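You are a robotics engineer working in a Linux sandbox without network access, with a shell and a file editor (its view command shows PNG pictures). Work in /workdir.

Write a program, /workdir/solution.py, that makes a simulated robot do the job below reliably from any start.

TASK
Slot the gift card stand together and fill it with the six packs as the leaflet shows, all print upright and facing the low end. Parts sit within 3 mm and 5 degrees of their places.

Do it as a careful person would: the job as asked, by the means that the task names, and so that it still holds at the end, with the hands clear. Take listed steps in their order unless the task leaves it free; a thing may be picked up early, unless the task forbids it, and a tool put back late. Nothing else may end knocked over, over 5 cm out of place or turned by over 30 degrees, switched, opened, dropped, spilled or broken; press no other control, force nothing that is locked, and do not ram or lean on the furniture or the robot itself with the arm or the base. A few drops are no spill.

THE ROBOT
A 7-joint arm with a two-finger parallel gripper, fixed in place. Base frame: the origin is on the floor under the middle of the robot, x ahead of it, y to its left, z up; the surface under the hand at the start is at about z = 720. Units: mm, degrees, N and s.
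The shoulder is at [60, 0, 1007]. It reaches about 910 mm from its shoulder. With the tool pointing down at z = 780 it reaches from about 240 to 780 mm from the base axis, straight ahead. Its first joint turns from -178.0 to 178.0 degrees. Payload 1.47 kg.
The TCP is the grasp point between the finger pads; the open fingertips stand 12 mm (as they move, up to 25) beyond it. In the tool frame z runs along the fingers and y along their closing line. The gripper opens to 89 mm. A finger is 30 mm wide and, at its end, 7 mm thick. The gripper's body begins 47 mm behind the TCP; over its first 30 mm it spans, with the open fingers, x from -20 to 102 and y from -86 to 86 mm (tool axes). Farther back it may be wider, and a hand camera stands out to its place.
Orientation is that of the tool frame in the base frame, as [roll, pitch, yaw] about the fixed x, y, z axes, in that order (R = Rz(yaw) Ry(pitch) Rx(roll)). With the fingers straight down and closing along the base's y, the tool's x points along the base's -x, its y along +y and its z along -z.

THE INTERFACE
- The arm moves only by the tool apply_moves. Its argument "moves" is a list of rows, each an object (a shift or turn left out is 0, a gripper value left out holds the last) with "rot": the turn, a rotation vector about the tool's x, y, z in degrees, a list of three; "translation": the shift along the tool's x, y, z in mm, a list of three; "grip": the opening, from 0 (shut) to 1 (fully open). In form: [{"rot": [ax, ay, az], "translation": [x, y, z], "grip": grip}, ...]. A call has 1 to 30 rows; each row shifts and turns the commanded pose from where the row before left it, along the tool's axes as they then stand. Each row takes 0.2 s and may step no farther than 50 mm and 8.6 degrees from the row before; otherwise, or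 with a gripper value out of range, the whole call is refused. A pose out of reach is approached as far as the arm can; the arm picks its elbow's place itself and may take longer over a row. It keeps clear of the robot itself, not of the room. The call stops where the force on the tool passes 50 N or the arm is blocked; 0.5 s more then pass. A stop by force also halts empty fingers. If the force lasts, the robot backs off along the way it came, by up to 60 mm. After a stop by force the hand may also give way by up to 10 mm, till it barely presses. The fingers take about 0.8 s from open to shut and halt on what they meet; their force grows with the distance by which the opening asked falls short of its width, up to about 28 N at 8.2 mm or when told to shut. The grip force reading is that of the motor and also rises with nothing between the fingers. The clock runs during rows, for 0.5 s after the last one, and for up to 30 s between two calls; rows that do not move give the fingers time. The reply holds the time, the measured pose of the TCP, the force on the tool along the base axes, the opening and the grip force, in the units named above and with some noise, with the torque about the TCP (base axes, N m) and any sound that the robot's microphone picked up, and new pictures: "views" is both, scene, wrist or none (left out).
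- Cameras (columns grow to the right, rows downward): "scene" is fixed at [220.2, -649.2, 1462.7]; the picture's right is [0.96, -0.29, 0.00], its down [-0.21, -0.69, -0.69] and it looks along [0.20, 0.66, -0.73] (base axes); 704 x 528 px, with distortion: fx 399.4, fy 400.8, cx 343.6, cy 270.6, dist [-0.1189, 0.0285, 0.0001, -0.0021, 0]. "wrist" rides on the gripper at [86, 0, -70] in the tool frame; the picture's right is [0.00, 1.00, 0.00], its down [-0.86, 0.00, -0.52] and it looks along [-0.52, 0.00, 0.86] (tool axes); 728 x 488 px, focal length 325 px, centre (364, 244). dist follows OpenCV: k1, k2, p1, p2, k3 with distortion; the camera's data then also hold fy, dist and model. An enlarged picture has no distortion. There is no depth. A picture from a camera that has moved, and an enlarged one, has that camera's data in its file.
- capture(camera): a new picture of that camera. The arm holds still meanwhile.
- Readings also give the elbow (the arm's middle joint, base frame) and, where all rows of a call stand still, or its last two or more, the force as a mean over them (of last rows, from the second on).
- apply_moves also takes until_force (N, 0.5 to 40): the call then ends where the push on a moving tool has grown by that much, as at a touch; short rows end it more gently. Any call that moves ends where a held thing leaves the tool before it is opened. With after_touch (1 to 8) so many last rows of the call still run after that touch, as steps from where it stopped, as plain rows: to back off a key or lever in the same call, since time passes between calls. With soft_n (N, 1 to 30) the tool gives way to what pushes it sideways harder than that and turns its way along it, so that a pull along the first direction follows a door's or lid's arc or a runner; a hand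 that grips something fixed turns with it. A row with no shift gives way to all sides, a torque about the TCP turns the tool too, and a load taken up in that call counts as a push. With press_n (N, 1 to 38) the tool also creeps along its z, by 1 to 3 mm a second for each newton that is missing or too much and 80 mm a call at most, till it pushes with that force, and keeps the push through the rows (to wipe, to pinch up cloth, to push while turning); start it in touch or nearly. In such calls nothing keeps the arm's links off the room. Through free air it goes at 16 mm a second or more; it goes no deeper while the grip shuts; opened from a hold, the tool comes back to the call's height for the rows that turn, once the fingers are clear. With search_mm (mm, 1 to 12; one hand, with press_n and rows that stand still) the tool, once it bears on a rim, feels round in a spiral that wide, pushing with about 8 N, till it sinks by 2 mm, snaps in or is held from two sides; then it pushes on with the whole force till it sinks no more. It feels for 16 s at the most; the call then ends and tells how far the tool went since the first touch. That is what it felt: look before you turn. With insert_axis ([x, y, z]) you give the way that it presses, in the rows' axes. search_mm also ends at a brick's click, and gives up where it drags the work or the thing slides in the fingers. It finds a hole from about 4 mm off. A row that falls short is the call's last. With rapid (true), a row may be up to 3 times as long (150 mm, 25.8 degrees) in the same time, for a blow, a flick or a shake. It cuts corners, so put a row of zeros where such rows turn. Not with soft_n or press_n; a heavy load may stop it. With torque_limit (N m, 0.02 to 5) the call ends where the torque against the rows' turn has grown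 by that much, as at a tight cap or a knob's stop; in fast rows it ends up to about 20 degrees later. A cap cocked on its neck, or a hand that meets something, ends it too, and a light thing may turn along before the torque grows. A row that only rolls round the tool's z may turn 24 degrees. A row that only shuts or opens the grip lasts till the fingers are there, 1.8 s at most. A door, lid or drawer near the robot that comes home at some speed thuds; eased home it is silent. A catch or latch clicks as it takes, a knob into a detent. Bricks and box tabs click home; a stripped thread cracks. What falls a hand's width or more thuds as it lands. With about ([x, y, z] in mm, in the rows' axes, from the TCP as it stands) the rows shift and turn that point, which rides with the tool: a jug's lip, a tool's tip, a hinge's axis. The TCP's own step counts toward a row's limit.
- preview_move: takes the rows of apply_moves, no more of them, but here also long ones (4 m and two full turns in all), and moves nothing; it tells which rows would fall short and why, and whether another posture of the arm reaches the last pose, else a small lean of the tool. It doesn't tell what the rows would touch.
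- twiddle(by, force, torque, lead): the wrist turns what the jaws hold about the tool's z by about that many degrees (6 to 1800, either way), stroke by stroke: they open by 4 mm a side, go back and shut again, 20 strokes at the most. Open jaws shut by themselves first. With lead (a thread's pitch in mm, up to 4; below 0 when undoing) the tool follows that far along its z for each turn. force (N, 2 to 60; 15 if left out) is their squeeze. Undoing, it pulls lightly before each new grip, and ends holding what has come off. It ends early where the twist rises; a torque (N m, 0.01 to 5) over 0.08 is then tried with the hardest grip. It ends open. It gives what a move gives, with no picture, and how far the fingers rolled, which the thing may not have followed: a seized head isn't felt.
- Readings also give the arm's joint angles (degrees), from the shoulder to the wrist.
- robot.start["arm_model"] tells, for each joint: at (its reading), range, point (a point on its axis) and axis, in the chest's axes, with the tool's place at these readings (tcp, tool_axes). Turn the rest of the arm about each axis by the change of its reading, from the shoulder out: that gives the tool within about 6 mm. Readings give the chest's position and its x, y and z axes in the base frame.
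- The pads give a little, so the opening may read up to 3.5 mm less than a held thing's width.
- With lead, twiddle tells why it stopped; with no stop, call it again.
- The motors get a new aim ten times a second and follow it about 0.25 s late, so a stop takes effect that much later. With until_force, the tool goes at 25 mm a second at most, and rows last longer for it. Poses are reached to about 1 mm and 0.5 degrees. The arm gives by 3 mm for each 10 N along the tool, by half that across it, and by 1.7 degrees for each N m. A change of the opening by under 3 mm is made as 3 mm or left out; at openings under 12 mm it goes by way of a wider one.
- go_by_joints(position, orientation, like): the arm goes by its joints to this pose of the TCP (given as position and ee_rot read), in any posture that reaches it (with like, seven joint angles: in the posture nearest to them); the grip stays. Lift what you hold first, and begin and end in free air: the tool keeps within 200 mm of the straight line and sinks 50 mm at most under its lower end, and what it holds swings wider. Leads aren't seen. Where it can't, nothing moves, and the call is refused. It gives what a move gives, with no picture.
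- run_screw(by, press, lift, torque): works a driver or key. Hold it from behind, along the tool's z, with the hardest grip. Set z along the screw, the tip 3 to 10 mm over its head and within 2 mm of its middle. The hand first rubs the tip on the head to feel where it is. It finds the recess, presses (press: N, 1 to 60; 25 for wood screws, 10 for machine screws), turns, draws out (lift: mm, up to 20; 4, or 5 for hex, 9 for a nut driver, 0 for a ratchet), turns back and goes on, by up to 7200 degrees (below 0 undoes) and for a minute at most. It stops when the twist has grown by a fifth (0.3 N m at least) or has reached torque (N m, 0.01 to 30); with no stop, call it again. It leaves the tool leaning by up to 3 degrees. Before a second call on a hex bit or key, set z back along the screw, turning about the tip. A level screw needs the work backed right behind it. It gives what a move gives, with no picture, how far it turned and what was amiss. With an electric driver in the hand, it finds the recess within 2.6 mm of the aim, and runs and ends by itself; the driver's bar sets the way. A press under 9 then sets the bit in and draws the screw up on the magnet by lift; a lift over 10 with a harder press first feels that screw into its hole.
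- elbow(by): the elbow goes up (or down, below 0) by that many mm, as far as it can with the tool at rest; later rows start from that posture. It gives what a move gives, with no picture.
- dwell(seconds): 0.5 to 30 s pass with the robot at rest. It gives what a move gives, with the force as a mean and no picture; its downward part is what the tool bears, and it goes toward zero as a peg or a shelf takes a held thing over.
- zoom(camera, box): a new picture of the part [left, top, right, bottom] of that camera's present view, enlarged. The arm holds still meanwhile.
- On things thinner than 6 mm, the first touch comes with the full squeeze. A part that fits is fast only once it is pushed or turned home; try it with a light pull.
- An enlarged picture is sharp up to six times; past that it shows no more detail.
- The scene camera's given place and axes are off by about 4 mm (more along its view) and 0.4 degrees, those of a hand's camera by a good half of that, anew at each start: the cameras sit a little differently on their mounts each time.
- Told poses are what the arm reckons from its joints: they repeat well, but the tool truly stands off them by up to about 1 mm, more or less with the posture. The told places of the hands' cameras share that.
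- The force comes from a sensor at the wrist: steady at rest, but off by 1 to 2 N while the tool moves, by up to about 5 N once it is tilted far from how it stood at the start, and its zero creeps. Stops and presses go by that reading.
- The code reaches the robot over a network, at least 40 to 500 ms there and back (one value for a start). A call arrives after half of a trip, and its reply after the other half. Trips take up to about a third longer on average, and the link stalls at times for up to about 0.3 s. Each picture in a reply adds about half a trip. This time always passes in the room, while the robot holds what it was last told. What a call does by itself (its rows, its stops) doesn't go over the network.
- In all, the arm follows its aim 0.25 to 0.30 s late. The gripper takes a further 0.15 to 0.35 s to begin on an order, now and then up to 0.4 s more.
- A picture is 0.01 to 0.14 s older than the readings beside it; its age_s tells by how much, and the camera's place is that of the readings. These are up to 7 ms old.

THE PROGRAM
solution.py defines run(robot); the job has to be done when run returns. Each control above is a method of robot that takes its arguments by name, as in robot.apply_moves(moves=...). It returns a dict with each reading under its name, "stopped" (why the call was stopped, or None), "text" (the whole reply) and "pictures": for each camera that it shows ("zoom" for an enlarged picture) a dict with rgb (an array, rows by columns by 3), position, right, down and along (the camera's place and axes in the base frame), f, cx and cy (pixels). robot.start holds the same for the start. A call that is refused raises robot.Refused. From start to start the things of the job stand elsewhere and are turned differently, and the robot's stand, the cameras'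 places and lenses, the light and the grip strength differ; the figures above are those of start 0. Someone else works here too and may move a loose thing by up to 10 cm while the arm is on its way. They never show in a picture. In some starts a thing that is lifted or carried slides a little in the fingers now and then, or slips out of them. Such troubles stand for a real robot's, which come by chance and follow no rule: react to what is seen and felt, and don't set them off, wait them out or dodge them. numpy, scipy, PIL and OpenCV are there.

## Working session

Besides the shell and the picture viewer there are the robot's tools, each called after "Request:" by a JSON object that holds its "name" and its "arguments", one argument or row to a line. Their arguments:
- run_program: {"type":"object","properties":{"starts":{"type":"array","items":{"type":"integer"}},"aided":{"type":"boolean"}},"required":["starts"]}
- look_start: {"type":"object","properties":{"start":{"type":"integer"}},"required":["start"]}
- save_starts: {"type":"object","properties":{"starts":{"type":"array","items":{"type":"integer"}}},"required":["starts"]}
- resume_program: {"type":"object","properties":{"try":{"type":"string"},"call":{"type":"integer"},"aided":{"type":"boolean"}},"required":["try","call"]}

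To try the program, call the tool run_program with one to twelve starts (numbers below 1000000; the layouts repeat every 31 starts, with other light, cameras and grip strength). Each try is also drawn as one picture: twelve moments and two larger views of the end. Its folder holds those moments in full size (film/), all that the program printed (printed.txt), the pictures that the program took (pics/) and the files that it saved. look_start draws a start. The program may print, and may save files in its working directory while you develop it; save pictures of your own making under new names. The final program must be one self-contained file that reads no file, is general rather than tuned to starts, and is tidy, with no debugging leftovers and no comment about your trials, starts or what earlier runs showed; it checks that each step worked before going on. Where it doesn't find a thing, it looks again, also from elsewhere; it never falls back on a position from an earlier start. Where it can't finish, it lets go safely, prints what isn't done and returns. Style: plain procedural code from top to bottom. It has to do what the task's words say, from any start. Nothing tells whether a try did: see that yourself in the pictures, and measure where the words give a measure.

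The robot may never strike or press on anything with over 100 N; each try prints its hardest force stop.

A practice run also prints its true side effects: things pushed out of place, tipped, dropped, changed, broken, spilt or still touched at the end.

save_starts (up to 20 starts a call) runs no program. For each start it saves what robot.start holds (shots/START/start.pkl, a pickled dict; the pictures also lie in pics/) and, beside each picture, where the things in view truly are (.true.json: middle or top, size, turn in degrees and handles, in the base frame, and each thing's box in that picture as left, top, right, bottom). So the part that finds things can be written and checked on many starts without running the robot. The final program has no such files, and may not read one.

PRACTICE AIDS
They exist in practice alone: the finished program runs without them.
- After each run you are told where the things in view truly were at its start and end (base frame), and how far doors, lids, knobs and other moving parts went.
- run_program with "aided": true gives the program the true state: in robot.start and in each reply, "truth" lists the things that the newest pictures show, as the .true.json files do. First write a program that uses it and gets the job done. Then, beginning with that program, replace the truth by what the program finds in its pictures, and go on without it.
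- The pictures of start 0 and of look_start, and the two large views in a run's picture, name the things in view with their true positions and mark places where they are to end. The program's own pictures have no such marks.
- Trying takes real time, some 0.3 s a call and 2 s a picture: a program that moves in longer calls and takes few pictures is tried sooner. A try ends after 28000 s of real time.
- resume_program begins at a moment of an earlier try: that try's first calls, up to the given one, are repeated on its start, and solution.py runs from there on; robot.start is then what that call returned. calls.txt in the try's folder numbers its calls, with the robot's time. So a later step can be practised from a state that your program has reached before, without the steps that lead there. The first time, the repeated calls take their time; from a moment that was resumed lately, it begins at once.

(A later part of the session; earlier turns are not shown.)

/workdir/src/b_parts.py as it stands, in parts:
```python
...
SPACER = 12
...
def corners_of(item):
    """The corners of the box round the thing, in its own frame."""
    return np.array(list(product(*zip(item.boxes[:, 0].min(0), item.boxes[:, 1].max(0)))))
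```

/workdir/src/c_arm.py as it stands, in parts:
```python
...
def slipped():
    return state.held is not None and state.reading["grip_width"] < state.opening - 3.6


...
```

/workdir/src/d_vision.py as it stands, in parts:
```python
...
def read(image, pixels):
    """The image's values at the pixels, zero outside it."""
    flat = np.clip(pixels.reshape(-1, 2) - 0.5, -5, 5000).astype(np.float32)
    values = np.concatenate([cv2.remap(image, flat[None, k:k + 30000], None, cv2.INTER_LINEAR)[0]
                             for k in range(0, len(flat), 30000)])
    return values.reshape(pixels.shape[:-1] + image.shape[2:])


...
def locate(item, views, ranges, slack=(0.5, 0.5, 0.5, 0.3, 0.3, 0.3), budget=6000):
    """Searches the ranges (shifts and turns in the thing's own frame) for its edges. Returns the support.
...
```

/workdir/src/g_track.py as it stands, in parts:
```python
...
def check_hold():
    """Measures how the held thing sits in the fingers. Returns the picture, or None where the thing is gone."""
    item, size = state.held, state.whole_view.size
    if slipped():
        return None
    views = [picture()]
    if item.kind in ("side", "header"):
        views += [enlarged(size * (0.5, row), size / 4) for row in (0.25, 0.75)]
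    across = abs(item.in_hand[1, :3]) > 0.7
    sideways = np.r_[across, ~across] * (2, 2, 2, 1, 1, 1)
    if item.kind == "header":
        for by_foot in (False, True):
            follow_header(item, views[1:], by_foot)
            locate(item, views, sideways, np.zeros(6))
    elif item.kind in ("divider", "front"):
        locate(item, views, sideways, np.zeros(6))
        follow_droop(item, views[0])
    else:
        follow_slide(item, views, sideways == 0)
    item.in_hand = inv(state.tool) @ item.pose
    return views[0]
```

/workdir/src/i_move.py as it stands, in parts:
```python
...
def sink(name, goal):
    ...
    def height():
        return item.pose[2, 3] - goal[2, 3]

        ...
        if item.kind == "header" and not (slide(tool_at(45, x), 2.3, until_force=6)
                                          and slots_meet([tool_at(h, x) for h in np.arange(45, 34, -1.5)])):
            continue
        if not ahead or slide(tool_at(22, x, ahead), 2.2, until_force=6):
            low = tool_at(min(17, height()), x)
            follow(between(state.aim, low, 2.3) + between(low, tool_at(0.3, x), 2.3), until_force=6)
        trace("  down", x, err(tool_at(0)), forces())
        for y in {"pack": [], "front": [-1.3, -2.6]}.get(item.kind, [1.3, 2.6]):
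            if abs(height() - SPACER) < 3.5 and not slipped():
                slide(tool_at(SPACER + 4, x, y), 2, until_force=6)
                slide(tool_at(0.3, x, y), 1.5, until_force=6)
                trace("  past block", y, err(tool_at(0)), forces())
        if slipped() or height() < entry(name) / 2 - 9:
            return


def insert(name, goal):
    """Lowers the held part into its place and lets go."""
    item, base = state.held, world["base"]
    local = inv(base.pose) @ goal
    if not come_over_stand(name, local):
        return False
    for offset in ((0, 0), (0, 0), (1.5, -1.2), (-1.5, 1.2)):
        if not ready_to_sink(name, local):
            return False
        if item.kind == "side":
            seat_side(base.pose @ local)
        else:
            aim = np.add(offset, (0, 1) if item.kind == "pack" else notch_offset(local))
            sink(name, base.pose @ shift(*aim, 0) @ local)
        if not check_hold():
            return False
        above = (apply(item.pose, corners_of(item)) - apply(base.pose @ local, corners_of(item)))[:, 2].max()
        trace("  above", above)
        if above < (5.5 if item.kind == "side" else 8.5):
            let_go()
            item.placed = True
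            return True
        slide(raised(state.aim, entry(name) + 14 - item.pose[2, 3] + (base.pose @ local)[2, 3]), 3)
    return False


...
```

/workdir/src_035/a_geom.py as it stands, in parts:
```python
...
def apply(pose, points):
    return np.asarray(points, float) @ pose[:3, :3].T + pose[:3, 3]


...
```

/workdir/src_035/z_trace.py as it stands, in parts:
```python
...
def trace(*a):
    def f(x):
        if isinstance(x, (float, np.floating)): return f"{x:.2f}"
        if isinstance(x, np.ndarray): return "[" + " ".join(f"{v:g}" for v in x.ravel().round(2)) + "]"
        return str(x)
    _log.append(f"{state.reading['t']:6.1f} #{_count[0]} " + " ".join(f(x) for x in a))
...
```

```bash
cd /workdir; cat src/a_geom.py src/b_parts.py src/c_arm.py
```

```text
"""Slots the gift card stand together and fills it with the six packs.

Every thing is a set of boxes with a pose. The wrist camera finds the poses by
fitting the boxes' edges to its pictures, and every move is checked against them.
Lengths are in mm and angles in degrees.
"""
from itertools import product
from types import SimpleNamespace

import cv2
import numpy as np
from numpy.linalg import inv, norm
from scipy.optimize import least_squares
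from scipy.spatial.transform import Rotation

TABLE = 720
state = SimpleNamespace()
world = {}


# ---------------------------------------------------------------- poses

def frame(at=(0, 0, 0), turn=(0, 0, 0)):
    pose = np.eye(4)
    pose[:3, :3] = cv2.Rodrigues(np.radians(np.array(turn, float)))[0]
    pose[:3, 3] = at
    return pose


def frames(changes):
    poses = np.tile(np.eye(4), (len(changes), 1, 1))
    poses[:, :3, :3] = Rotation.from_rotvec(changes[:, 3:], degrees=True).as_matrix()
    poses[:, :3, 3] = changes[:, :3]
    return poses


def shift(x, y, z):
    return frame((x, y, z))


def rot_x(angle):
    return frame(turn=(angle, 0, 0))


def rot_y(angle):
    return frame(turn=(0, angle, 0))


def rot_z(angle):
    return frame(turn=(0, 0, angle))


def backed(pose, distance):
    return pose @ shift(0, 0, -distance)


def raised(pose, height):
    return shift(0, 0, height) @ pose


def apply(pose, points):
    return np.asarray(points, float) @ pose[:3, :3].T + pose[:3, 3]


def turn_of(pose):
    return Rotation.from_matrix(pose[..., :3, :3]).as_rotvec(degrees=True)


def cos(angle):
    return np.cos(np.radians(angle))


def sin(angle):
    return np.sin(np.radians(angle))


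def heading(vector):
    return np.degrees(np.arctan2(vector[1], vector[0]))


def wrap(angle):
    return (angle + 180) % 360 - 180


def between(start, end, step=10.0, turn=4.0):
    """Poses on the straight way from start to end, without start."""
    change = inv(start) @ end
    spin = turn_of(change)
    count = int(max(1, np.ceil(norm(change[:3, 3]) / step), np.ceil(norm(spin) / turn)))
    return [start @ frame(change[:3, 3] * k / count, spin * k / count) for k in range(1, count + 1)]


def box(x, y, z):
    """A box from its three ranges; a single number stands for plus and minus that much."""
    return np.array([sorted(r) if np.ndim(r) else (-r, r) for r in (x, y, z)], float).T


# ---------------------------------------------------------------- the things

SPACER = 12
RACK = {"left side": 130, "right side": 176, "front": 222, "front divider": 268, "back divider": 314, "header": 360}
PANELS = ("left side", "right side", "header", "back divider", "front divider", "front")
PACKS = ("purple", "teal", "orange", "green", "red", "blue")
PLACES = {"left side": shift(-74, 0, -8) @ rot_z(90), "right side": shift(74, 0, -8) @ rot_z(90),
          "header": shift(0, 39, 56), "back divider": shift(0, 13, 28), "front divider": shift(0, -13, 0),
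          "front": shift(0, -39, 0), "purple": shift(-40, 26, 98.5), "teal": shift(40, 26, 98.5),
          "orange": shift(-40, 0, 70.5), "green": shift(40, 0, 70.5), "red": shift(-40, -26, 42.5),
          "blue": shift(40, -26, 42.5)}
TINTS = {"red": (0.9, -0.14), "orange": (0.45, -0.78), "green": (-0.45, -0.48), "teal": (-0.63, -0.04),
         "blue": (-0.3, 0.37), "purple": (0.26, 0.39), "side": (-0.25, -0.08), "header": (0.32, 0.1),
         "front": (0.17, -0.75), "divider": (0.06, -0.17), "cork": (0.27, -0.42), "grey": (0, 0)}


def thing(kind, boxes, edges, pose=None):
    return SimpleNamespace(kind=kind, boxes=np.array(boxes), edges=np.array(edges, float), pose=pose,
                           pivot=np.zeros(3), in_hand=None, taken_from=None, tried=[], nudges=0,
                           placed=False, label_seen=False)


def box_edges(corners, bottom=True):
    """The edges of a box as pairs of points."""
    edges = []
    for axis, first, second in product(range(3), range(2), range(2)):
        ends = corners.copy()
        ends[:, (axis + 1) % 3] = corners[first, (axis + 1) % 3]
        ends[:, (axis + 2) % 3] = corners[second, (axis + 2) % 3]
        if bottom or ends[1, 2] > corners[0, 2]:
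            edges.append(ends)
    return edges


def block(kind, corners, pose=None):
    return thing(kind, [corners], box_edges(corners), pose)


def panel(kind, columns):
    """A 4 mm panel made of columns (left, right, bottom, top); x runs along it and z up from its foot."""
    points = [(x, top) for left, right, _, top in columns for x in (left, right)]
    points += [(x, bottom) for left, right, bottom, _ in columns[::-1] for x in (right, left)]
    points = np.array([a for a, b in zip(points, points[1:] + points[:1]) if a != b])
    before, after = points - np.roll(points, 1, 0), np.roll(points, -1, 0) - points
    chamfer = (norm(before, axis=1) == 2) & (norm(after, axis=1) == 2)
    outline = points[((before * after).sum(1) == 0) & ~chamfer]
    edges = []
    for (x, z), (next_x, next_z) in zip(outline, np.roll(outline, -1, 0)):
        edges += [[(x, y, z), (next_x, y, next_z)] for y in (-2, 2)] + [[(x, -2, z), (x, 2, z)]]
    return thing(kind, [box(column[:2], 2, column[2:]) for column in columns], edges)


def side_panel():
    cuts, depths = (-13, -4.5, -2.5, 2.5, 4.5, 13), (0, 2, 16, 2, 0)
    return panel("side", [(x + cuts[k], x + cuts[k + 1], 0, top - depths[k])
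                          for x, top in ((-39, 36), (-13, 64), (13, 92), (39, 120)) for k in range(5)])


def cross_panel(kind, height, slot):
    cuts, depths = (-90, -78.5, -76.5, -71.5, -69.5, 69.5, 71.5, 76.5, 78.5, 90), (0, 2, slot, 2)
    return panel(kind, [(cuts[k], cuts[k + 1], depths[k % 4], height) for k in range(9)])


def stand_base():
    boxes = [box(95, 64, (-16, 0)), box(68, (-10.3, 15.7), (0, 28)), box(68, (15.7, 47), (0, 56))]
    boxes += [box(9, (y - 9, y + 9), (z, z + SPACER)) for y, z in ((-26, 0), (0, 28), (26, 56))]
    edges = [edge for corners in boxes for edge in box_edges(corners, bottom=False)]
    for x in (-74, 74):
        edges += box_edges(box((x - 3.4, x + 3.4), 53.5, (0, 0.01)), bottom=False)
    return thing("base", boxes, [edge for edge in edges if norm(edge[1] - edge[0]) > 1])


def kit_board():
    """The board with the holders of panels and packs; its origin is the middle of its top."""
    holders = [box((u + side * 2.5, u + side * 7.5), (-75, -5), (0, 16)) for u in RACK.values() for side in (-1, 1)]
    holders += [box((u - 15, u + 15), (v - 2.5, v + 2.5), (0, 8))
                for u in (-335, -246) for v in (-54, -28, 15, 41, 84, 110)]
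    boxes = [box(370, 150, (-9, 0))] + holders
    return thing("board", boxes, [edge for corners in boxes for edge in box_edges(corners, bottom=False)
                                  if norm(edge[1] - edge[0]) > 20])


def kit_as_delivered():
    """The board together with the panels that stand in its holders."""
    parts = [(np.eye(4), world["board"])] + [(rack_place(name), world[name]) for name in RACK]
    boxes = [np.sort(apply(pose, part.boxes), axis=1) for pose, part in parts]
    return thing("board", np.vstack(boxes), np.vstack([apply(pose, part.edges) for pose, part in parts]))


def rack_place(name):
    return shift(RACK[name], -40, 0) @ rot_z(90 if "side" in name else -90)


def leaflet():
    """The sheet that leans on its easel; the origin is the middle of its lower edge on the table."""
    lines = [[(-200, 0, z), (200, 0, z)] for z in (7, 94, 181, 268)]
    lines += [[(x, 0, 94), (x, 0, 268)] for x in (-200, -100, 0, 100, 200)]
    boxes = [box(210, (0.58 * z, 0.58 * z + 60), (z - 26, z)) for z in range(26, 261, 26)]
    return thing("leaflet", boxes, apply(rot_x(-30), box_edges(box(210, (0, 4), (0, 299))) + lines))


def corners_of(item):
    """The corners of the box round the thing, in its own frame."""
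    return np.array(list(product(*zip(item.boxes[:, 0].min(0), item.boxes[:, 1].max(0)))))


# ---------------------------------------------------------------- arm and hand

CAMERA = np.array([[0, -0.855, -0.518, 86], [1, 0, 0, 0], [0, -0.518, 0.855, -70], [0, 0, 0, 1]])
JOINT_LOW = np.array([-165, -100, -170, 36, -165, 15])
JOINT_HIGH = np.array([165, 105, 170, 160, 165, 165])


def tip_length(opening):
    """How far the fingertips stand beyond the TCP."""
    return np.sqrt(55 ** 2 - (opening / 2 - 9) ** 2) - 30


def hand_boxes(opening):
    tip, gap = tip_length(opening), opening / 2
    elbow = np.interp(opening, (0, 25, 58, 89), (53, 64, 78, 87))
    boxes = []
    for side in (-1, 1):
        boxes += [box(16, (side * gap, side * (gap + 7)), (tip - 41, tip)),
                  box(8, (side * (gap + 7), side * (gap + 15)), (tip - 41, tip - 8)),
                  box(14, (side * (gap + 5), side * (gap + 24)), (tip - 62, tip - 36)),
                  box(8, (side * (gap + 20), side * elbow), (-95, tip - 52))]
    return np.array(boxes + [
        box(24, 52, (-75, -47)), box(37, 52, (-150, -75)), box((-58, -32), 28, (-122, -82)),
        box((73, 112), 15, (-102, -64)), box((36, 80), 8, (-132, -85)), box(40, (-56, 40), (-292, -150))])


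def forward(joints):
    """Tool poses, joint points and joint axes for rows of joint angles."""
    model = state.arm
    joints = np.atleast_2d(joints)
    pose = np.tile(state.chest, (len(joints), 1, 1))
    points, axes = [], []
    for k in range(7):
        axis, point = np.array(model["axis"][k]), np.array(model["point"][k])
        axis = axis / norm(axis)
        points.append(pose[:, :3, :3] @ point + pose[:, :3, 3])
        axes.append(pose[:, :3, :3] @ axis)
        angle = np.radians(joints[:, k] - model["at"][k])[:, None, None]
        cross = np.cross(np.eye(3), axis)
        step = np.tile(np.eye(4), (len(joints), 1, 1))
        step[:, :3, :3] += np.sin(angle) * cross + (1 - np.cos(angle)) * (cross @ cross)
        step[:, :3, 3] = point - step[:, :3, :3] @ point
        pose = pose @ step
    tool = shift(*model["tcp"])
    tool[:3, :3] = np.array(model["tool_axes"]).T
    return pose @ tool, np.stack(points, 1), np.stack(axes, 1)


def inverse(poses, near=None):
    """Joint angles that come nearest to each pose, and whether they reach it: elbow-up, or near the given posture."""
    poses = np.reshape(poses, (-1, 4, 4))
    joints = np.tile([0.0, 0, 0, 90, 0, 90, 0] if near is None else near, (len(poses), 1))
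    if near is None:
        joints[:, 0] = heading((poses[:, :3, 3] - 247 * poses[:, :3, 2] - state.shoulder).T)
        local = np.einsum("nji,njk->nik", forward(joints)[0][:, :3, :3], poses[:, :3, :3])
        joints[:, 6] = heading((local[:, 0, 0] + local[:, 1, 1], local[:, 1, 0] - local[:, 0, 1]))
    low, high = np.minimum(JOINT_LOW, joints[:, :6]), np.maximum(JOINT_HIGH, joints[:, :6])
    for _ in range(30):
        now, points, axes = forward(joints)
        spin = Rotation.from_matrix(poses[:, :3, :3] @ now[:, :3, :3].transpose(0, 2, 1)).as_rotvec()
        error = np.hstack([poses[:, :3, 3] - now[:, :3, 3], 400 * spin])
        if abs(error).max() < 0.05:
            break
        slope = np.concatenate([np.cross(axes, now[:, None, :3, 3] - points), 400 * axes], 2)
        slope[:, 2] = 0
        for _ in range(2):
            pull = np.linalg.solve(slope.transpose(0, 2, 1) @ slope + 100 * np.eye(6), error[..., None])
            change = np.degrees(slope @ pull)[..., 0]
            at_limit = np.where(change[:, :6] < 0, joints[:, :6] <= low, joints[:, :6] >= high)
            slope[:, :6][at_limit] = 0
        joints += change / np.maximum(1, abs(change).max(1, keepdims=True) / 20)
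        joints[:, :6] = np.clip(joints[:, :6], low, high)
    joints[:, 6] = wrap(joints[:, 6])
    return joints, (abs(error).max(1) < 0.5) & (abs(joints[:, 6]) < roll_limit(joints))


def roll_limit(joints):
    """How far the hand can roll: a bent arm adds to the last joint's range by swinging its elbow."""
    return np.interp(joints[..., 3], (45, 95), (168, 187))


def solids(pose, boxes):
    """Boxes placed in the room: centres, axes and half sizes."""
    return (apply(pose, boxes.mean(1)), np.broadcast_to(pose[:3, :3], (len(boxes), 3, 3)),
            (boxes[:, 1] - boxes[:, 0]) / 2)


def joined(groups):
    return tuple(np.concatenate(part) for part in zip(*groups))


def obstacles(without=()):
    return joined([solids(item.pose, item.boxes) for name, item in world.items()
                   if name not in without and item is not state.held and item.pose is not None])


def gap_between(first, second):
    """A lower bound on the distance between two sets of solids, below zero where they overlap."""
    (centre_a, axes_a, half_a), (centre_b, axes_b, half_b) = first, second
    apart = centre_b[None] - centre_a[:, None]
    near = norm(np.maximum(abs(np.einsum("abi,bij->abj", apart, axes_b)) - half_b, 0), axis=2)
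    a, b = np.nonzero(near - norm(half_a, axis=1)[:, None] < 40)
    if not len(a):
        return 40.0
    dir_a, dir_b = axes_a[a].transpose(0, 2, 1), axes_b[b].transpose(0, 2, 1)
    crossed = np.cross(dir_a[:, :, None], dir_b[:, None]).reshape(-1, 9, 3)
    length = norm(crossed, axis=2, keepdims=True)
    lines = np.concatenate([dir_a, dir_b, np.where(length > 0.01, crossed / (length + 1e-9), dir_a[:, :1])], 1)
    reach = abs(lines @ axes_a[a]) @ half_a[a][..., None] + abs(lines @ axes_b[b]) @ half_b[b][..., None]
    return min(40.0, (abs(lines @ apart[a, b][..., None]) - reach).max(1).min())


def arm_solids(joints):
    """The wrist and the forearm at each row of joint angles."""
    _, points, axes = forward(joints)
    groups = []
    for point, axis in zip(points, axes):
        pose = shift(*point[5])
        pose[:3, :3] = np.c_[np.cross(axis[5], axis[4]), axis[5], axis[4]]
        groups.append(solids(pose, box(60, 85, (-330, 55))[None]))
    return groups


def clearance(poses, opening, others):
    """The least room for hand and arm at these tool poses: none out of reach, and little at the end of the roll."""
    joints, reached = inverse(poses)
    if not reached.all() or abs(wrap(np.diff(joints, axis=0))).max(initial=0) > 60:
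        return -np.inf
    return min(room_along(poses, joints, opening, others), 0.9 if abs(joints[:, 6]).max() > 170 else np.inf)


def room_along(poses, joints, opening, others, load=None):
    hand = hand_boxes(opening)
    groups = [solids(pose, hand) for pose in poses] + arm_solids(joints)
    if load:
        groups += [solids(pose @ load.in_hand, load.boxes) for pose in poses]
    return gap_between(joined(groups), others)


# ---------------------------------------------------------------- moving

def note(reading, aim=None):
    """Takes in a reading. The measured pose scatters round the commanded one, so the aim follows it only in part."""
    state.reading = reading
    state.tool = shift(*reading["position"])
    state.tool[:3, :3] = Rotation.from_euler("xyz", reading["ee_rot"], degrees=True).as_matrix()
    miss = np.eye(4) if aim is None or reading["stopped"] else inv(state.tool) @ aim
    kept = 0.65 if norm(miss[:3, 3]) < 2.5 and norm(turn_of(miss)) < 1 else 0
    state.aim = state.tool @ frame(kept * miss[:3, 3], kept * turn_of(miss))
    if state.held:
        state.held.pose = state.tool @ state.held.in_hand


def slipped():
    return state.held is not None and state.reading["grip_width"] < state.opening - 3.6


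def follow(poses, **options):
    """Takes the tool through the poses, one row each. False where it was stopped or fell short."""
    poses = [state.aim] + list(poses) + list(poses[-1:])
    changes = [inv(a) @ b for a, b in zip(poses, poses[1:])]
    rows = [{"translation": change[:3, 3].tolist(), "rot": turn_of(change).tolist()} for change in changes]
    for first in range(0, len(rows), 30):
        aim = poses[:first + 31][-1]
        note(state.robot.apply_moves(moves=rows[first:first + 30], **options), aim)
        miss = inv(state.tool) @ aim
        if state.reading["stopped"] or norm(miss[:3, 3]) > 6 or norm(turn_of(miss)) > 3:
            return False
    return True


def slide(goal, step=10.0, **options):
    return follow(between(state.aim, goal, step), **options)


def set_opening(opening):
    note(state.robot.apply_moves(moves=[{"grip": opening / 89}, {}]), state.aim)
    state.opening = opening


def posture():
    return np.array(state.reading["joint angles"], float)


def swing(joints):
    """Goes by the joints into this posture. False where the arm finds no way or is stopped."""
    goal = forward(joints)[0][0]
    angles = Rotation.from_matrix(goal[:3, :3]).as_euler("xyz", degrees=True)
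    try:
        note(state.robot.go_by_joints(position=goal[:3, 3].tolist(), orientation=angles.tolist(), like=joints.tolist()))
    except state.robot.Refused:
        trace("  REFUSED", posture().round(), joints.round())
        return False
    return not state.reading["stopped"]


def joint_line(corners, step=2):
    """Postures on the straight ways from corner to corner, without the first."""
    return np.vstack([np.linspace(a, b, 1 + max(1, int(np.ceil(abs(b - a).max() / step))))[1:]
                      for a, b in zip(corners, corners[1:])])


def trail(poses):
    """Follows a close-set trail of poses in as few rows as keep to it."""
    rows = [state.aim]
    for pose in poses:
        change = inv(rows[-1]) @ pose
        if pose is poses[-1] or norm(change[:3, 3]) > 18 or norm(turn_of(change)) > 5:
            rows += between(rows[-1], pose, 45, 8.4)
    return follow(rows[1:])


def route(goal, far):
    """The postures of a way straight up and of one down to the goal, with a clear crossing between them, or None."""
    others, ends = obstacles(), (state.tool, goal)
    heights = np.arange(0, 640, 30) + min(pose[2, 3] for pose in ends)
    up, down = ([raised(pose, max(0, height - pose[2, 3])) for height in heights] for pose in ends)
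    (up, _), (down, reached) = inverse(up, posture()), inverse(down, None if far else posture())
    if not reached[0]:
        return None
    up[:, 6] = posture()[6] + wrap(up[:, 6] - posture()[6])
    nearer = up[0, 6] + wrap(down[0, 6] - up[0, 6])
    roll = nearer if abs(nearer) < roll_limit(down[0]) - 3 * far else down[0, 6]
    down[:, 6] = roll + wrap(down[:, 6] - roll)

    def room_on(*corners):
        joints = joint_line(corners)
        return room_along(forward(joints)[0], joints, state.opening, others, state.held)

    room = min(room_on(leg[0], leg[0]) for leg in (up, down))
    usual, least = min(20, room - 1.5), min(6, room - 3, room / 2)
    margins = [(usual, 35), (usual, 20), (least, 20)] * far + [(usual, usual), (least, least)]
    for (on_legs, across), level in product(margins, range(len(heights))):
        arrival = np.r_[down[level, :6], np.clip(down[level, 6], -171, 171) if far else down[level, 6]]
        rising, sinking = [*up[:level + 1]], [arrival, *down[level::-1]]
        if room_on(up[level], *sinking[:2]) >= across and room_on(*rising, *sinking) >= on_legs:
            return rising, sinking
    return None


def travel(goal):
    """Moves clear of all things to the goal. False where there is no way or the arm was stopped.

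    Far crossings go by the joints, since rows let the elbow wander into postures that the plans do not know.
    """
    near = norm((goal - state.tool)[:2, 3]) < 60 and norm(turn_of(inv(state.tool) @ goal)) < 20
    for far in (not near, True):
        legs = None if slipped() else route(goal, far)
        if legs is None:
            trace("  NO ROUTE", far)
            continue
        up, down = legs
        if far:
            if abs(up[-1] - up[0]).max() > 0.5 and not trail(list(forward(joint_line(up))[0])):
                return False
            for joints in np.linspace(posture(), down[0], 2 + int(abs(down[0] - posture())[:6].max() / 45))[1:]:
                if slipped() or not swing(joints):
                    break
            if slipped() or state.reading["stopped"]:
                return False
            up = [posture()]
        if trail([*forward(joint_line([*up, *down]))[0][:-1], goal]):
            return True
        if state.reading["stopped"]:
            break
    return False
```

```bash
cd /workdir; cat src/d_vision.py; cat dev/mk.sh dev/final.py dev/lg.sh dev/z_block.py; cat dev/z_probe.py | head -60
```

```text
# ---------------------------------------------------------------- pictures

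def make_view(data, tool, opening):
    told = np.eye(4)
    told[:3] = np.c_[data["right"], data["down"], data["along"], data["position"]]
    image = cv2.GaussianBlur(data["rgb"].astype(np.float32), (0, 0), 0.8) + 8
    return SimpleNamespace(told=told, f=data["f"], centre=np.array([data["cx"], data["cy"]]), image=image,
                           light=np.log(image), size=np.array(image.shape[1::-1]), maps={},
                           hand=solids(tool, hand_boxes(opening)[:10]))


def enlarged(middle, half):
    reply = state.robot.zoom(camera="wrist", box=np.r_[middle - half, middle + half].round().astype(int).tolist())
    return make_view(reply["pictures"]["zoom"], state.tool, max(0, state.reading["grip_width"]))


def picture(points=None):
    """A wrist picture, enlarged round the points if there are any."""
    whole = state.whole_view
    middle = half = whole.size / 2
    if points is not None:
        seen = apply(inv(state.tool @ CAMERA @ state.mount), points)
        pixels = np.clip(whole.centre + whole.f * seen[:, :2] / np.maximum(seen[:, 2:], 10), 0, whole.size)
        half = half * np.clip(((np.ptp(pixels, axis=0) + 50) / whole.size).max(), 0.2, 1)
        middle = np.clip((pixels.min(0) + pixels.max(0)) / 2, half, whole.size - half)
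    return enlarged(middle, half)


def eye(view):
    return view.told @ state.mount


def project(view, points):
    """Pixels of points that are given in the camera's own frame."""
    return view.centre + view.f * points[..., :2] / np.maximum(points[..., 2:], 1)


def in_picture(view, pixels, border=0):
    return ((pixels > border) & (pixels < view.size - border)).all(-1)


def read(image, pixels):
    """The image's values at the pixels, zero outside it."""
    flat = np.clip(pixels.reshape(-1, 2) - 0.5, -5, 5000).astype(np.float32)
    values = np.concatenate([cv2.remap(image, flat[None, k:k + 30000], None, cv2.INTER_LINEAR)[0]
                             for k in range(0, len(flat), 30000)])
    return values.reshape(pixels.shape[:-1] + image.shape[2:])


def blocked(start, points, group, grow=0.0):
    """Which of the points the solids hide from start."""
    centres, axes, half = group
    origin = np.einsum("bi,bij->bj", start - centres, axes)
    rays = np.einsum("pi,bij->pbj", points - start, axes) + 1e-9
    low, high = (-half - grow - origin) / rays, (half + grow - origin) / rays
    enter, leave = np.minimum(low, high).max(2), np.maximum(low, high).min(2)
    return ((enter < leave) & (leave > 0) & (enter < 1)).any(1)


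def hidden(view, item, points):
    """Which of these room points other things or the hand hide."""
    others = [solids(other.pose, other.boxes) for other in world.values()
              if other is not item and other.pose is not None and other.kind not in ("board", "room")]
    behind_hand = blocked(eye(view)[:3, 3], points, view.hand, 0 if item is state.held else 0.8)
    return behind_hand | blocked(eye(view)[:3, 3], points, joined(others), 0.8) if others else behind_hand


# ---------------------------------------------------------------- fitting edges

def edge_samples(view, item):
    """Visible points on the thing's edges in its own frame, and the edges' normals in the picture."""
    to_camera = inv(eye(view)) @ item.pose
    starts, spans = item.edges[:, 0], item.edges[:, 1] - item.edges[:, 0]
    lengths = norm(spans, axis=1)
    distances = norm(apply(to_camera, starts + spans / 2), axis=1)
    counts = np.clip(lengths * view.f / distances / 6, 2, 50).astype(int)
    index = np.repeat(np.arange(len(counts)), counts)
    share = np.concatenate([(np.arange(count) + 0.5) / count for count in counts])
    points = starts[index] + spans[index] * (0.5 + (share - 0.5) * (1 - 2 / lengths[index]))[:, None]
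    seen = apply(to_camera, points)
    pixels = project(view, seen)
    along = project(view, apply(to_camera, points + 0.1 * spans[index] / lengths[index, None])) - pixels
    keep = in_picture(view, pixels, 4) & (seen[:, 2] > 15) & (norm(along, axis=1) * seen[:, 2] > 0.015 * view.f)
    points, along = points[keep], along[keep]
    placed = apply(item.pose, points)
    keep = ~hidden(view, item, placed) & ~blocked(eye(view)[:3, 3], placed, solids(item.pose, item.boxes), -0.02)
    return points[keep], along[keep, ::-1] * (1, -1) / norm(along[keep], axis=1, keepdims=True)


def edge_strength(view, pixels, normals, blur):
    """How clearly the picture has edges with these normals at these pixels, from 0 to 1."""
    if blur not in view.maps:
        dx, dy = (cv2.Sobel(view.light, -1, *order, scale=1 / 8) for order in ((1, 0), (0, 1)))
        doubled = np.dstack([(dx * dx - dy * dy).sum(2), 2 * (dx * dy).sum(2)])
        view.maps[blur] = cv2.GaussianBlur(doubled / (norm(doubled, axis=2, keepdims=True) + 0.002), (0, 0), blur)
    wanted = np.c_[normals[:, 0] ** 2 - normals[:, 1] ** 2, 2 * normals[:, 0] * normals[:, 1]]
    return np.maximum(0, (read(view.maps[blur], pixels) * wanted).sum(-1))


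def edge_offsets(view, pixels, normals, radius):
    """How far along each normal the likeliest edge lies, and how steep it is."""
    steps = np.arange(-radius - 1, radius + 1.01, 0.5)
    line = pixels[:, None] + normals[:, None] * steps[:, None]
    profile = sum(read(view.image, line + side * normals[:, None, ::-1] * (1, -1)) for side in (-2, 0, 2))
    slope = norm((profile[:, 2:] - profile[:, :-2]) / (profile.mean(1, keepdims=True) + 1), axis=2)
    before, middle, after = slope[:, :-2], slope[:, 1:-1], slope[:, 2:]
    steps = steps[2:-2]
    merit = ((middle >= before) & (middle >= after)) * np.sqrt(middle) * np.exp(-0.5 * (steps / radius) ** 2)
    best = np.arange(len(pixels)), merit.argmax(1)
    fine = 0.25 * (before - after)[best] / ((before - 2 * middle + after)[best] - 1e-6)
    return steps[best[1]] + np.clip(fine, -0.5, 0.5), middle[best] * (merit[best] > 0)


def pixel_slopes(view, item, points, normals):
    """Pixels, depths, and the change along the normals per mm and degree of the thing and of the camera."""
    to_camera = inv(eye(view)) @ item.pose
    seen = apply(to_camera, points)
    pull = np.c_[normals, -(normals * seen[:, :2]).sum(1) / seen[:, 2]] * view.f / seen[:, 2:]
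    own = pull @ to_camera[:3, :3]
    return (project(view, seen), seen[:, 2], np.c_[own, np.radians(np.cross(points - item.pivot, own))],
            -np.c_[pull, np.radians(np.cross(seen, pull))])


def nudged(item, changes):
    """The thing's pose after each row of shifts and turns about its pivot."""
    return item.pose @ shift(*item.pivot) @ frames(changes) @ shift(*-item.pivot)


def refine(item, views, spread, radii=(3, 2, 2), mount_spread=(0,) * 6):
    """Moves the thing, and the camera on its mount, so that the thing's edges meet those in the pictures."""
    stiffness = 1 / np.r_[spread, mount_spread].clip(1e-4) ** 2
    moved = np.zeros(12)
    for radius in radii:
        rows, offsets, noises = [np.zeros((0, 12))], [[]], [[]]
        for view in views:
            points, normals = edge_samples(view, item)
            if len(points):
                pixels, depths, own, camera = pixel_slopes(view, item, points, normals)
                offset, slope = edge_offsets(view, pixels, normals, radius)
                found = slope > 0.025
                rows.append(np.c_[own, camera][found])
                offsets.append(offset[found])
                noises.append(np.hypot(np.maximum(0.5, radius / 5), 0.2 * view.f / depths[found]))
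        rows, offsets, noises = np.vstack(rows), np.concatenate(offsets), np.concatenate(noises)
        step = np.zeros(12)
        for _ in range(6):
            weighted = rows.T / (noises ** 2 + (offsets - rows @ step) ** 2) / 2
            step = np.linalg.solve(weighted @ rows + np.diag(stiffness), weighted @ offsets - stiffness * moved)
        moved += step
        item.pose = nudged(item, step[None, :6])[0]
        state.mount = state.mount @ frame(step[6:9], step[9:])


def weighted_samples(item, views, ranges):
    """Edge samples of each view, weighted by how much they tell about the shifts and turns in the ranges."""
    samples = [(view, *edge_samples(view, item)) for view in views]
    samples = [sample for sample in samples if len(sample[1])]
    slopes = [pixel_slopes(view, item, points, normals)[2] * ranges for view, points, normals in samples]
    spread = inv(sum(slope.T @ slope for slope in slopes) + 100 * np.eye(6))
    weights = [((slope @ spread) * slope).sum(1) ** 0.5 for slope in slopes]
    total = sum(weight.sum() for weight in weights) + 0.2
    return [(*sample, weight / total) for sample, weight in zip(samples, weights)]


def support(item, views, ranges=(3, 3, 3, 2, 2, 2)):
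    """How well the pictures show the thing's edges where it is taken to be, from 0 to 1."""
    return sum(edge_strength(view, pixel_slopes(view, item, points, normals)[0], normals, 0.7) @ weights
               for view, points, normals, weights in weighted_samples(item, views, ranges))


def locate(item, views, ranges, slack=(0.5, 0.5, 0.5, 0.3, 0.3, 0.3), budget=6000):
    """Searches the ranges (shifts and turns in the thing's own frame) for its edges. Returns the support.

    The pose that the thing was taken to have wins unless another is clearly better.
    """
    ranges = np.array(ranges, float)
    samples = weighted_samples(item, views, ranges)
    if not samples:
        return 0.0
    rates = np.sqrt(sum(weights @ pixel_slopes(view, item, *rest)[2] ** 2 for view, *rest, weights in samples))
    for blur in (1, 1.5, 2, 3, 4, 6, 9, 13):
        counts = 2 * np.round(ranges * rates / (1.5 * blur)).astype(int) + 1
        if counts.prod() <= budget:
            break
    changes = np.array(list(product(*(np.linspace(-r, r, n) * (n > 1) for r, n in zip(ranges, counts)))))
    poses = nudged(item, changes)
    scores = np.zeros(len(poses))
    for (view, points, normals, weights), first in product(samples, range(0, len(poses), 2000)):
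        every = 1 + len(points) // 300
        to_camera = inv(eye(view)) @ poses[first:first + 2000]
        seen = points[::every] @ to_camera[:, :3, :3].transpose(0, 2, 1) + to_camera[:, None, :3, 3]
        strengths = edge_strength(view, project(view, seen), normals[::every], blur)
        scores[first:first + 2000] += strengths @ weights[::every] * every
    refine(item, views, np.maximum(ranges / 6, slack))
    results = [(support(item, views, ranges) + 0.06, item.pose)]
    while len(results) < 4 and scores.max() > 0:
        best = scores.argmax()
        scores[norm((changes - changes[best]) * rates, axis=1) < 2.5 * blur] = 0
        item.pose = poses[best]
        radii = [radius for radius in (13, 9, 6, 4, 3) if radius <= 2 * blur + 1] + [2, 2]
        refine(item, views, np.maximum(ranges / 2, slack), radii)
        results.append((support(item, views, ranges), item.pose))
    item.pose = max(results, key=lambda result: result[0])[1]
    return support(item, views, ranges)


#!/bin/bash
cd /workdir; python3 dev/build.py solution.py src/[a-w]_*.py src/z_trace.py $@ && python3 -m py_compile solution.py && (python3 -m pyflakes solution.py 2>/dev/null | head); wc -l solution.py
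"""builds the final solution.py: the parts without the trace lines"""
import glob,re
parts=[]
for f in sorted(glob.glob('/workdir/src/[a-w]_*.py')):
    lines=[l for l in open(f).read().split('\n') if not re.match(r'\s*trace\(',l)]
    parts.append('\n'.join(lines).strip('\n'))
open('/workdir/solution.py','w').write('\n\n\n'.join(parts)+'\n')
#!/bin/bash
# compact log: lg.sh run [from-call] [to-call]
awk -v a=${2:-0} -v b=${3:-9999} '{n=$2; if ($1 ~ /^#/) n=$1; sub("#","",n); if (n+0>=a && n+0<=b || $0 !~ /#/) print}' /workdir/runs/$1/log.txt | grep -vE "^ *[0-9.]+ #[0-9]+   (base 0.[6-9]|hover|released)" | sed -E 's/apply_moves: stopped in row ([0-9]+): the force on the tool changed.*/touch r\1/; s/ +/ /g; s/, /,/g; s/-0\.0([],])/0\1/g; s/\.0([],])/\1/g' | cut -c1-${W:-150}
# practice harness: steers cross panels onto the spacer block; in 'leave' mode it also lets go of them there
_sink, _insert, _next = sink, insert, next_part
_seen = set()
def _mode(name): return (PANELS.index(name) + int(abs(world['board'].pose[1, 3]) // 30)) % 2
def _onto_block(name, goal, bias):
    item, axes = state.held, world["base"].pose[:3, :3]
    at = lambda h, y: shift(*axes @ (0, y, h)) @ goal @ inv(item.in_hand)
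    for h, y in ((entry(name) + 4, -1.2 * (item.kind == 'divider')), (24, -1.2 * (item.kind == 'divider')), (19, bias)):
        slide(at(h, y), 2.3, until_force=6)
    slide(at(11.5, bias), 1, until_force=3)
    trace('TEST on block', name, err(at(0, 0)), forces())
def sink(name, goal):
    if name in PANELS and name not in _seen:
        _seen.add(name); bias = 2.6 if name == 'front' else -2.6
        trace('TEST BIAS', name)
        return _sink(name, shift(*world['base'].pose[:3, 1] * bias * 0.75) @ goal)
    return _sink(name, goal)
def insert(name, goal):
    if name in PANELS[2:] and name not in _seen and _mode(name):
        _seen.add(name); item = state.held; local = inv(world['base'].pose) @ goal
        if come_over_stand(name, local) and ready_to_sink(name, local):
            _onto_block(name, world['base'].pose @ shift(*notch_offset(local), 0) @ local, 2.6 if name == 'front' else -2.6)
            let_go(); item.placed = True
            return True
    return _insert(name, goal)
def next_part(stuck):
    name = _next(stuck)
    return None if name in PACKS else name
def _run(robot):
    import glob
    state.robot, state.held, state.opening = robot, None, 4
    best = None
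    for run, n, m in (('029_start97', 89, 94), ('029_start104', 57, 62), ('029_start100', 57, 61), ('029_start95', 59, 64), ('029_start94', 79, 84)):
        S = pickle.load(open(f'/workdir/runs/{run}/shots.pkl', 'rb'))
        d = norm(S[n]['tool'][:3, 3] - robot.start['position'])
        if best is None or d < best[0]: best = (d, run, S[n], S[m])
    d, run, a, b = best
    world.clear(); world.update({k: SimpleNamespace(**v) for k, v in b['world'].items()})
    name = b['held'][0]; item = state.held = world[name]; state.mount = b['mount']; state.grey = b['grey']
    note(robot.start)
    state.whole_view = make_view(robot.capture(camera='wrist')['pictures']['wrist'], state.tool, 4)
    base = world['base']; local = PLACES[name]
    rng = np.random.default_rng(1)
    for k in range(10):
        e = rng.uniform(-1, 1, 3) * (1, 2, 0.6) * (k > 0)
        ready_to_sink(name, local); b0 = base.pose
        seat_side(base.pose @ shift(e[0], e[1], 0) @ local @ rot_z(e[2]))
        v = check_hold(); check_base([v])
        above = (apply(item.pose, corners_of(item)) - apply(base.pose @ local, corners_of(item)))[:, 2].max()
        trace('TEST', e, 'above', above, 'base moved', moved(b0, base.pose))
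        slide(raised(state.aim, 28 - item.pose[2, 3] + (base.pose @ local)[2, 3]), 3)
    print('\n'.join(l for l in _log if 'TEST' in l))
```

```bash
cd /workdir; cp -r src src_039; python3 - <<'EOF'
import re
p='src/g_track.py'; s=open(p).read()
old='''    elif item.kind in ("divider", "front"):
        locate(item, views, sideways, np.zeros(6))
'''
new='''    elif item.kind in ("divider", "front"):
        locate(item, views, (0, 2, 0, 0, 0, 1), np.zeros(6))
'''
assert old in s; open(p,'w').write(s.replace(old,new))
p='src/i_move.py'; s=open(p).read()
old='''            if abs(height() - SPACER) < 3.5 and not slipped():
'''
new='''            if 4 < height() < SPACER + 3.5 and not slipped():
'''
assert old in s; s=s.replace(old,new)
old='''    for offset in ((0, 0), (0, 0), (1.5, -1.2), (-1.5, 1.2)):
'''
new='''    for offset in ((0, 0), (0, 0), (-1.5, 1.2), (1.5, -1.2)):
'''
assert old in s; s=s.replace(old,new)
old='''        above = (apply(item.pose, corners_of(item)) - apply(base.pose @ local, corners_of(item)))[:, 2].max()
        trace("  above", above)
        if above < (5.5 if item.kind == "side" else 8.5):
'''
new='''        above = (apply(item.pose, corners_of(item)) - apply(base.pose @ local, corners_of(item)))[:, 2]
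        trace("  above", above.max(), above.mean())
        if above.mean() < 8.5 and above.max() < {"side": 5.5, "header": 8.5, "pack": 8.5}.get(item.kind, 15):
'''
assert old in s; s=s.replace(old,new)
open(p,'w').write(s)
EOF
diff -r src_039 src; cat src/z_trace.py | head -70; grep -h "above" runs/03[58]_start*/log.txt | awk '{print $NF}' | sort -n | awk '{a[NR]=$1} END{print NR, a[1], a[int(NR*0.5)], a[int(NR*0.9)], a[int(NR*0.97)], a[NR]}'
```

```text
diff -r src_039/g_track.py src/g_track.py
227c227
<         locate(item, views, sideways, np.zeros(6))
---
>         locate(item, views, (0, 2, 0, 0, 0, 1), np.zeros(6))
diff -r src_039/i_move.py src/i_move.py
223c223
<             if abs(height() - SPACER) < 3.5 and not slipped():
---
>             if 4 < height() < SPACER + 3.5 and not slipped():
237c237
<     for offset in ((0, 0), (0, 0), (1.5, -1.2), (-1.5, 1.2)):
---
>     for offset in ((0, 0), (0, 0), (-1.5, 1.2), (1.5, -1.2)):
247,249c247,249
<         above = (apply(item.pose, corners_of(item)) - apply(base.pose @ local, corners_of(item)))[:, 2].max()
<         trace("  above", above)
<         if above < (5.5 if item.kind == "side" else 8.5):
---
>         above = (apply(item.pose, corners_of(item)) - apply(base.pose @ local, corners_of(item)))[:, 2]
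>         trace("  above", above.max(), above.mean())
>         if above.mean() < 8.5 and above.max() < {"side": 5.5, "header": 8.5, "pack": 8.5}.get(item.kind, 15):


import pickle, copy, time as _time
_log = []; _ABORT = 1100
def trace(*a):
    def f(x):
        if isinstance(x, (float, np.floating)): return f"{x:.2f}"
        if isinstance(x, np.ndarray): return "[" + " ".join(f"{v:g}" for v in x.ravel().round(2)) + "]"
        return str(x)
    _log.append(f"{state.reading['t']:6.1f} #{_count[0]} " + " ".join(f(x) for x in a))
def off(name, ref):
    T = inv(ref) @ world[name].pose
    return f"{T[:3,3].round(1).tolist()} {turn_of(T).round(1).tolist()}"
def moved(a, b):
    T = inv(a) @ b
    return f"{T[:3,3].round(1).tolist()} {turn_of(T).round(1).tolist()}"
def held_as(pose, hold):
    t = pose @ hold.pose
    return f"w{hold.width} z{hold.pose[:3,2].round(2).tolist()} cam{hold.pose[:3,0].round(1).tolist()} plumb{np.degrees(np.arccos(-t[2,2])):.0f}"
def err(goal):
    B = world['base'].pose[:3, :3]
    return f"e{(B.T @ (state.tool[:3,3] - goal[:3,3])).round(1).tolist()} r{(B.T @ turn_of(state.tool @ inv(goal))).round(1).tolist()}"
def forces():
    r = state.reading; B = world['base'].pose[:3, :3]
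    return f"F{(B.T @ r.get('mean force', r['contact_force'])).round(1).tolist()} T{(B.T @ r['ft_torque']).round(2).tolist()} w{r['grip_width']} {'STOP' if r['stopped'] else ''}"
_count = [0]; _shots = {}; _spent = {}; _calls = []
class _Wrap:
    def __init__(s, r): s._r = r; s.start = r.start; s.Refused = r.Refused
    def __getattr__(s, n):
        def call(**k):
            t0 = _time.time(); out = getattr(s._r, n)(**k); _count[0] += 1; _spent[n] = _spent.get(n, 0) + _time.time() - t0
            if n != 'zoom':
                _calls.append(dict(n=_count[0], name=n, args=k, joints=out.get('joint angles'), at=out.get('position'), rot=out.get('ee_rot'), t=out.get('t'), text=out['text'][:600], held=state.held is not None))
                if _ABORT and out.get('joint angles') and (out['joint angles'][5] < -50 or _count[0] > _ABORT): raise SystemError('abort')
            if n == 'zoom':
                _shots[_count[0]] = dict(tool=state.tool.copy(), mount=state.mount.copy(), grey=state.grey, width=state.reading['grip_width'], truth=out.get('truth'),
                    world={a: dict(vars(b)) for a, b in copy.deepcopy(world).items()}, held=[a for a, b in world.items() if b is state.held])
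            elif out.get('stopped') or 'reach' in out['text'] or 'sound' in out['text'] or 'heard' in out['text']:
                _log.append(f"       #{_count[0]} {n}: " + ' | '.join(l for l in out['text'].split('\n') if not l.startswith(('t:','position','ee_rot','contact','mean f','ft_','grip','joint','elbow:','chest')))[:150])
            return out
        return call
_run = run
def run(robot):
    t = _time.time()
    try:
        _run(_Wrap(robot))
    except Exception:
        import traceback; _log.append(traceback.format_exc()); print('CRASH')
    open('log.txt', 'w').write('\n'.join(_log) + '\n'); pickle.dump(_shots, open('shots.pkl', 'wb')); pickle.dump((robot.start['arm_model'], _calls), open('calls.pkl', 'wb'))
    print('real', round(_time.time() - t), {a: round(b) for a, b in _spent.items()})
125 -0.47 0.75 1.54 2.29 21.53
```

```bash
cd /workdir; bash dev/mk.sh dev/z_block.py
```

```text
1903 solution.py
```

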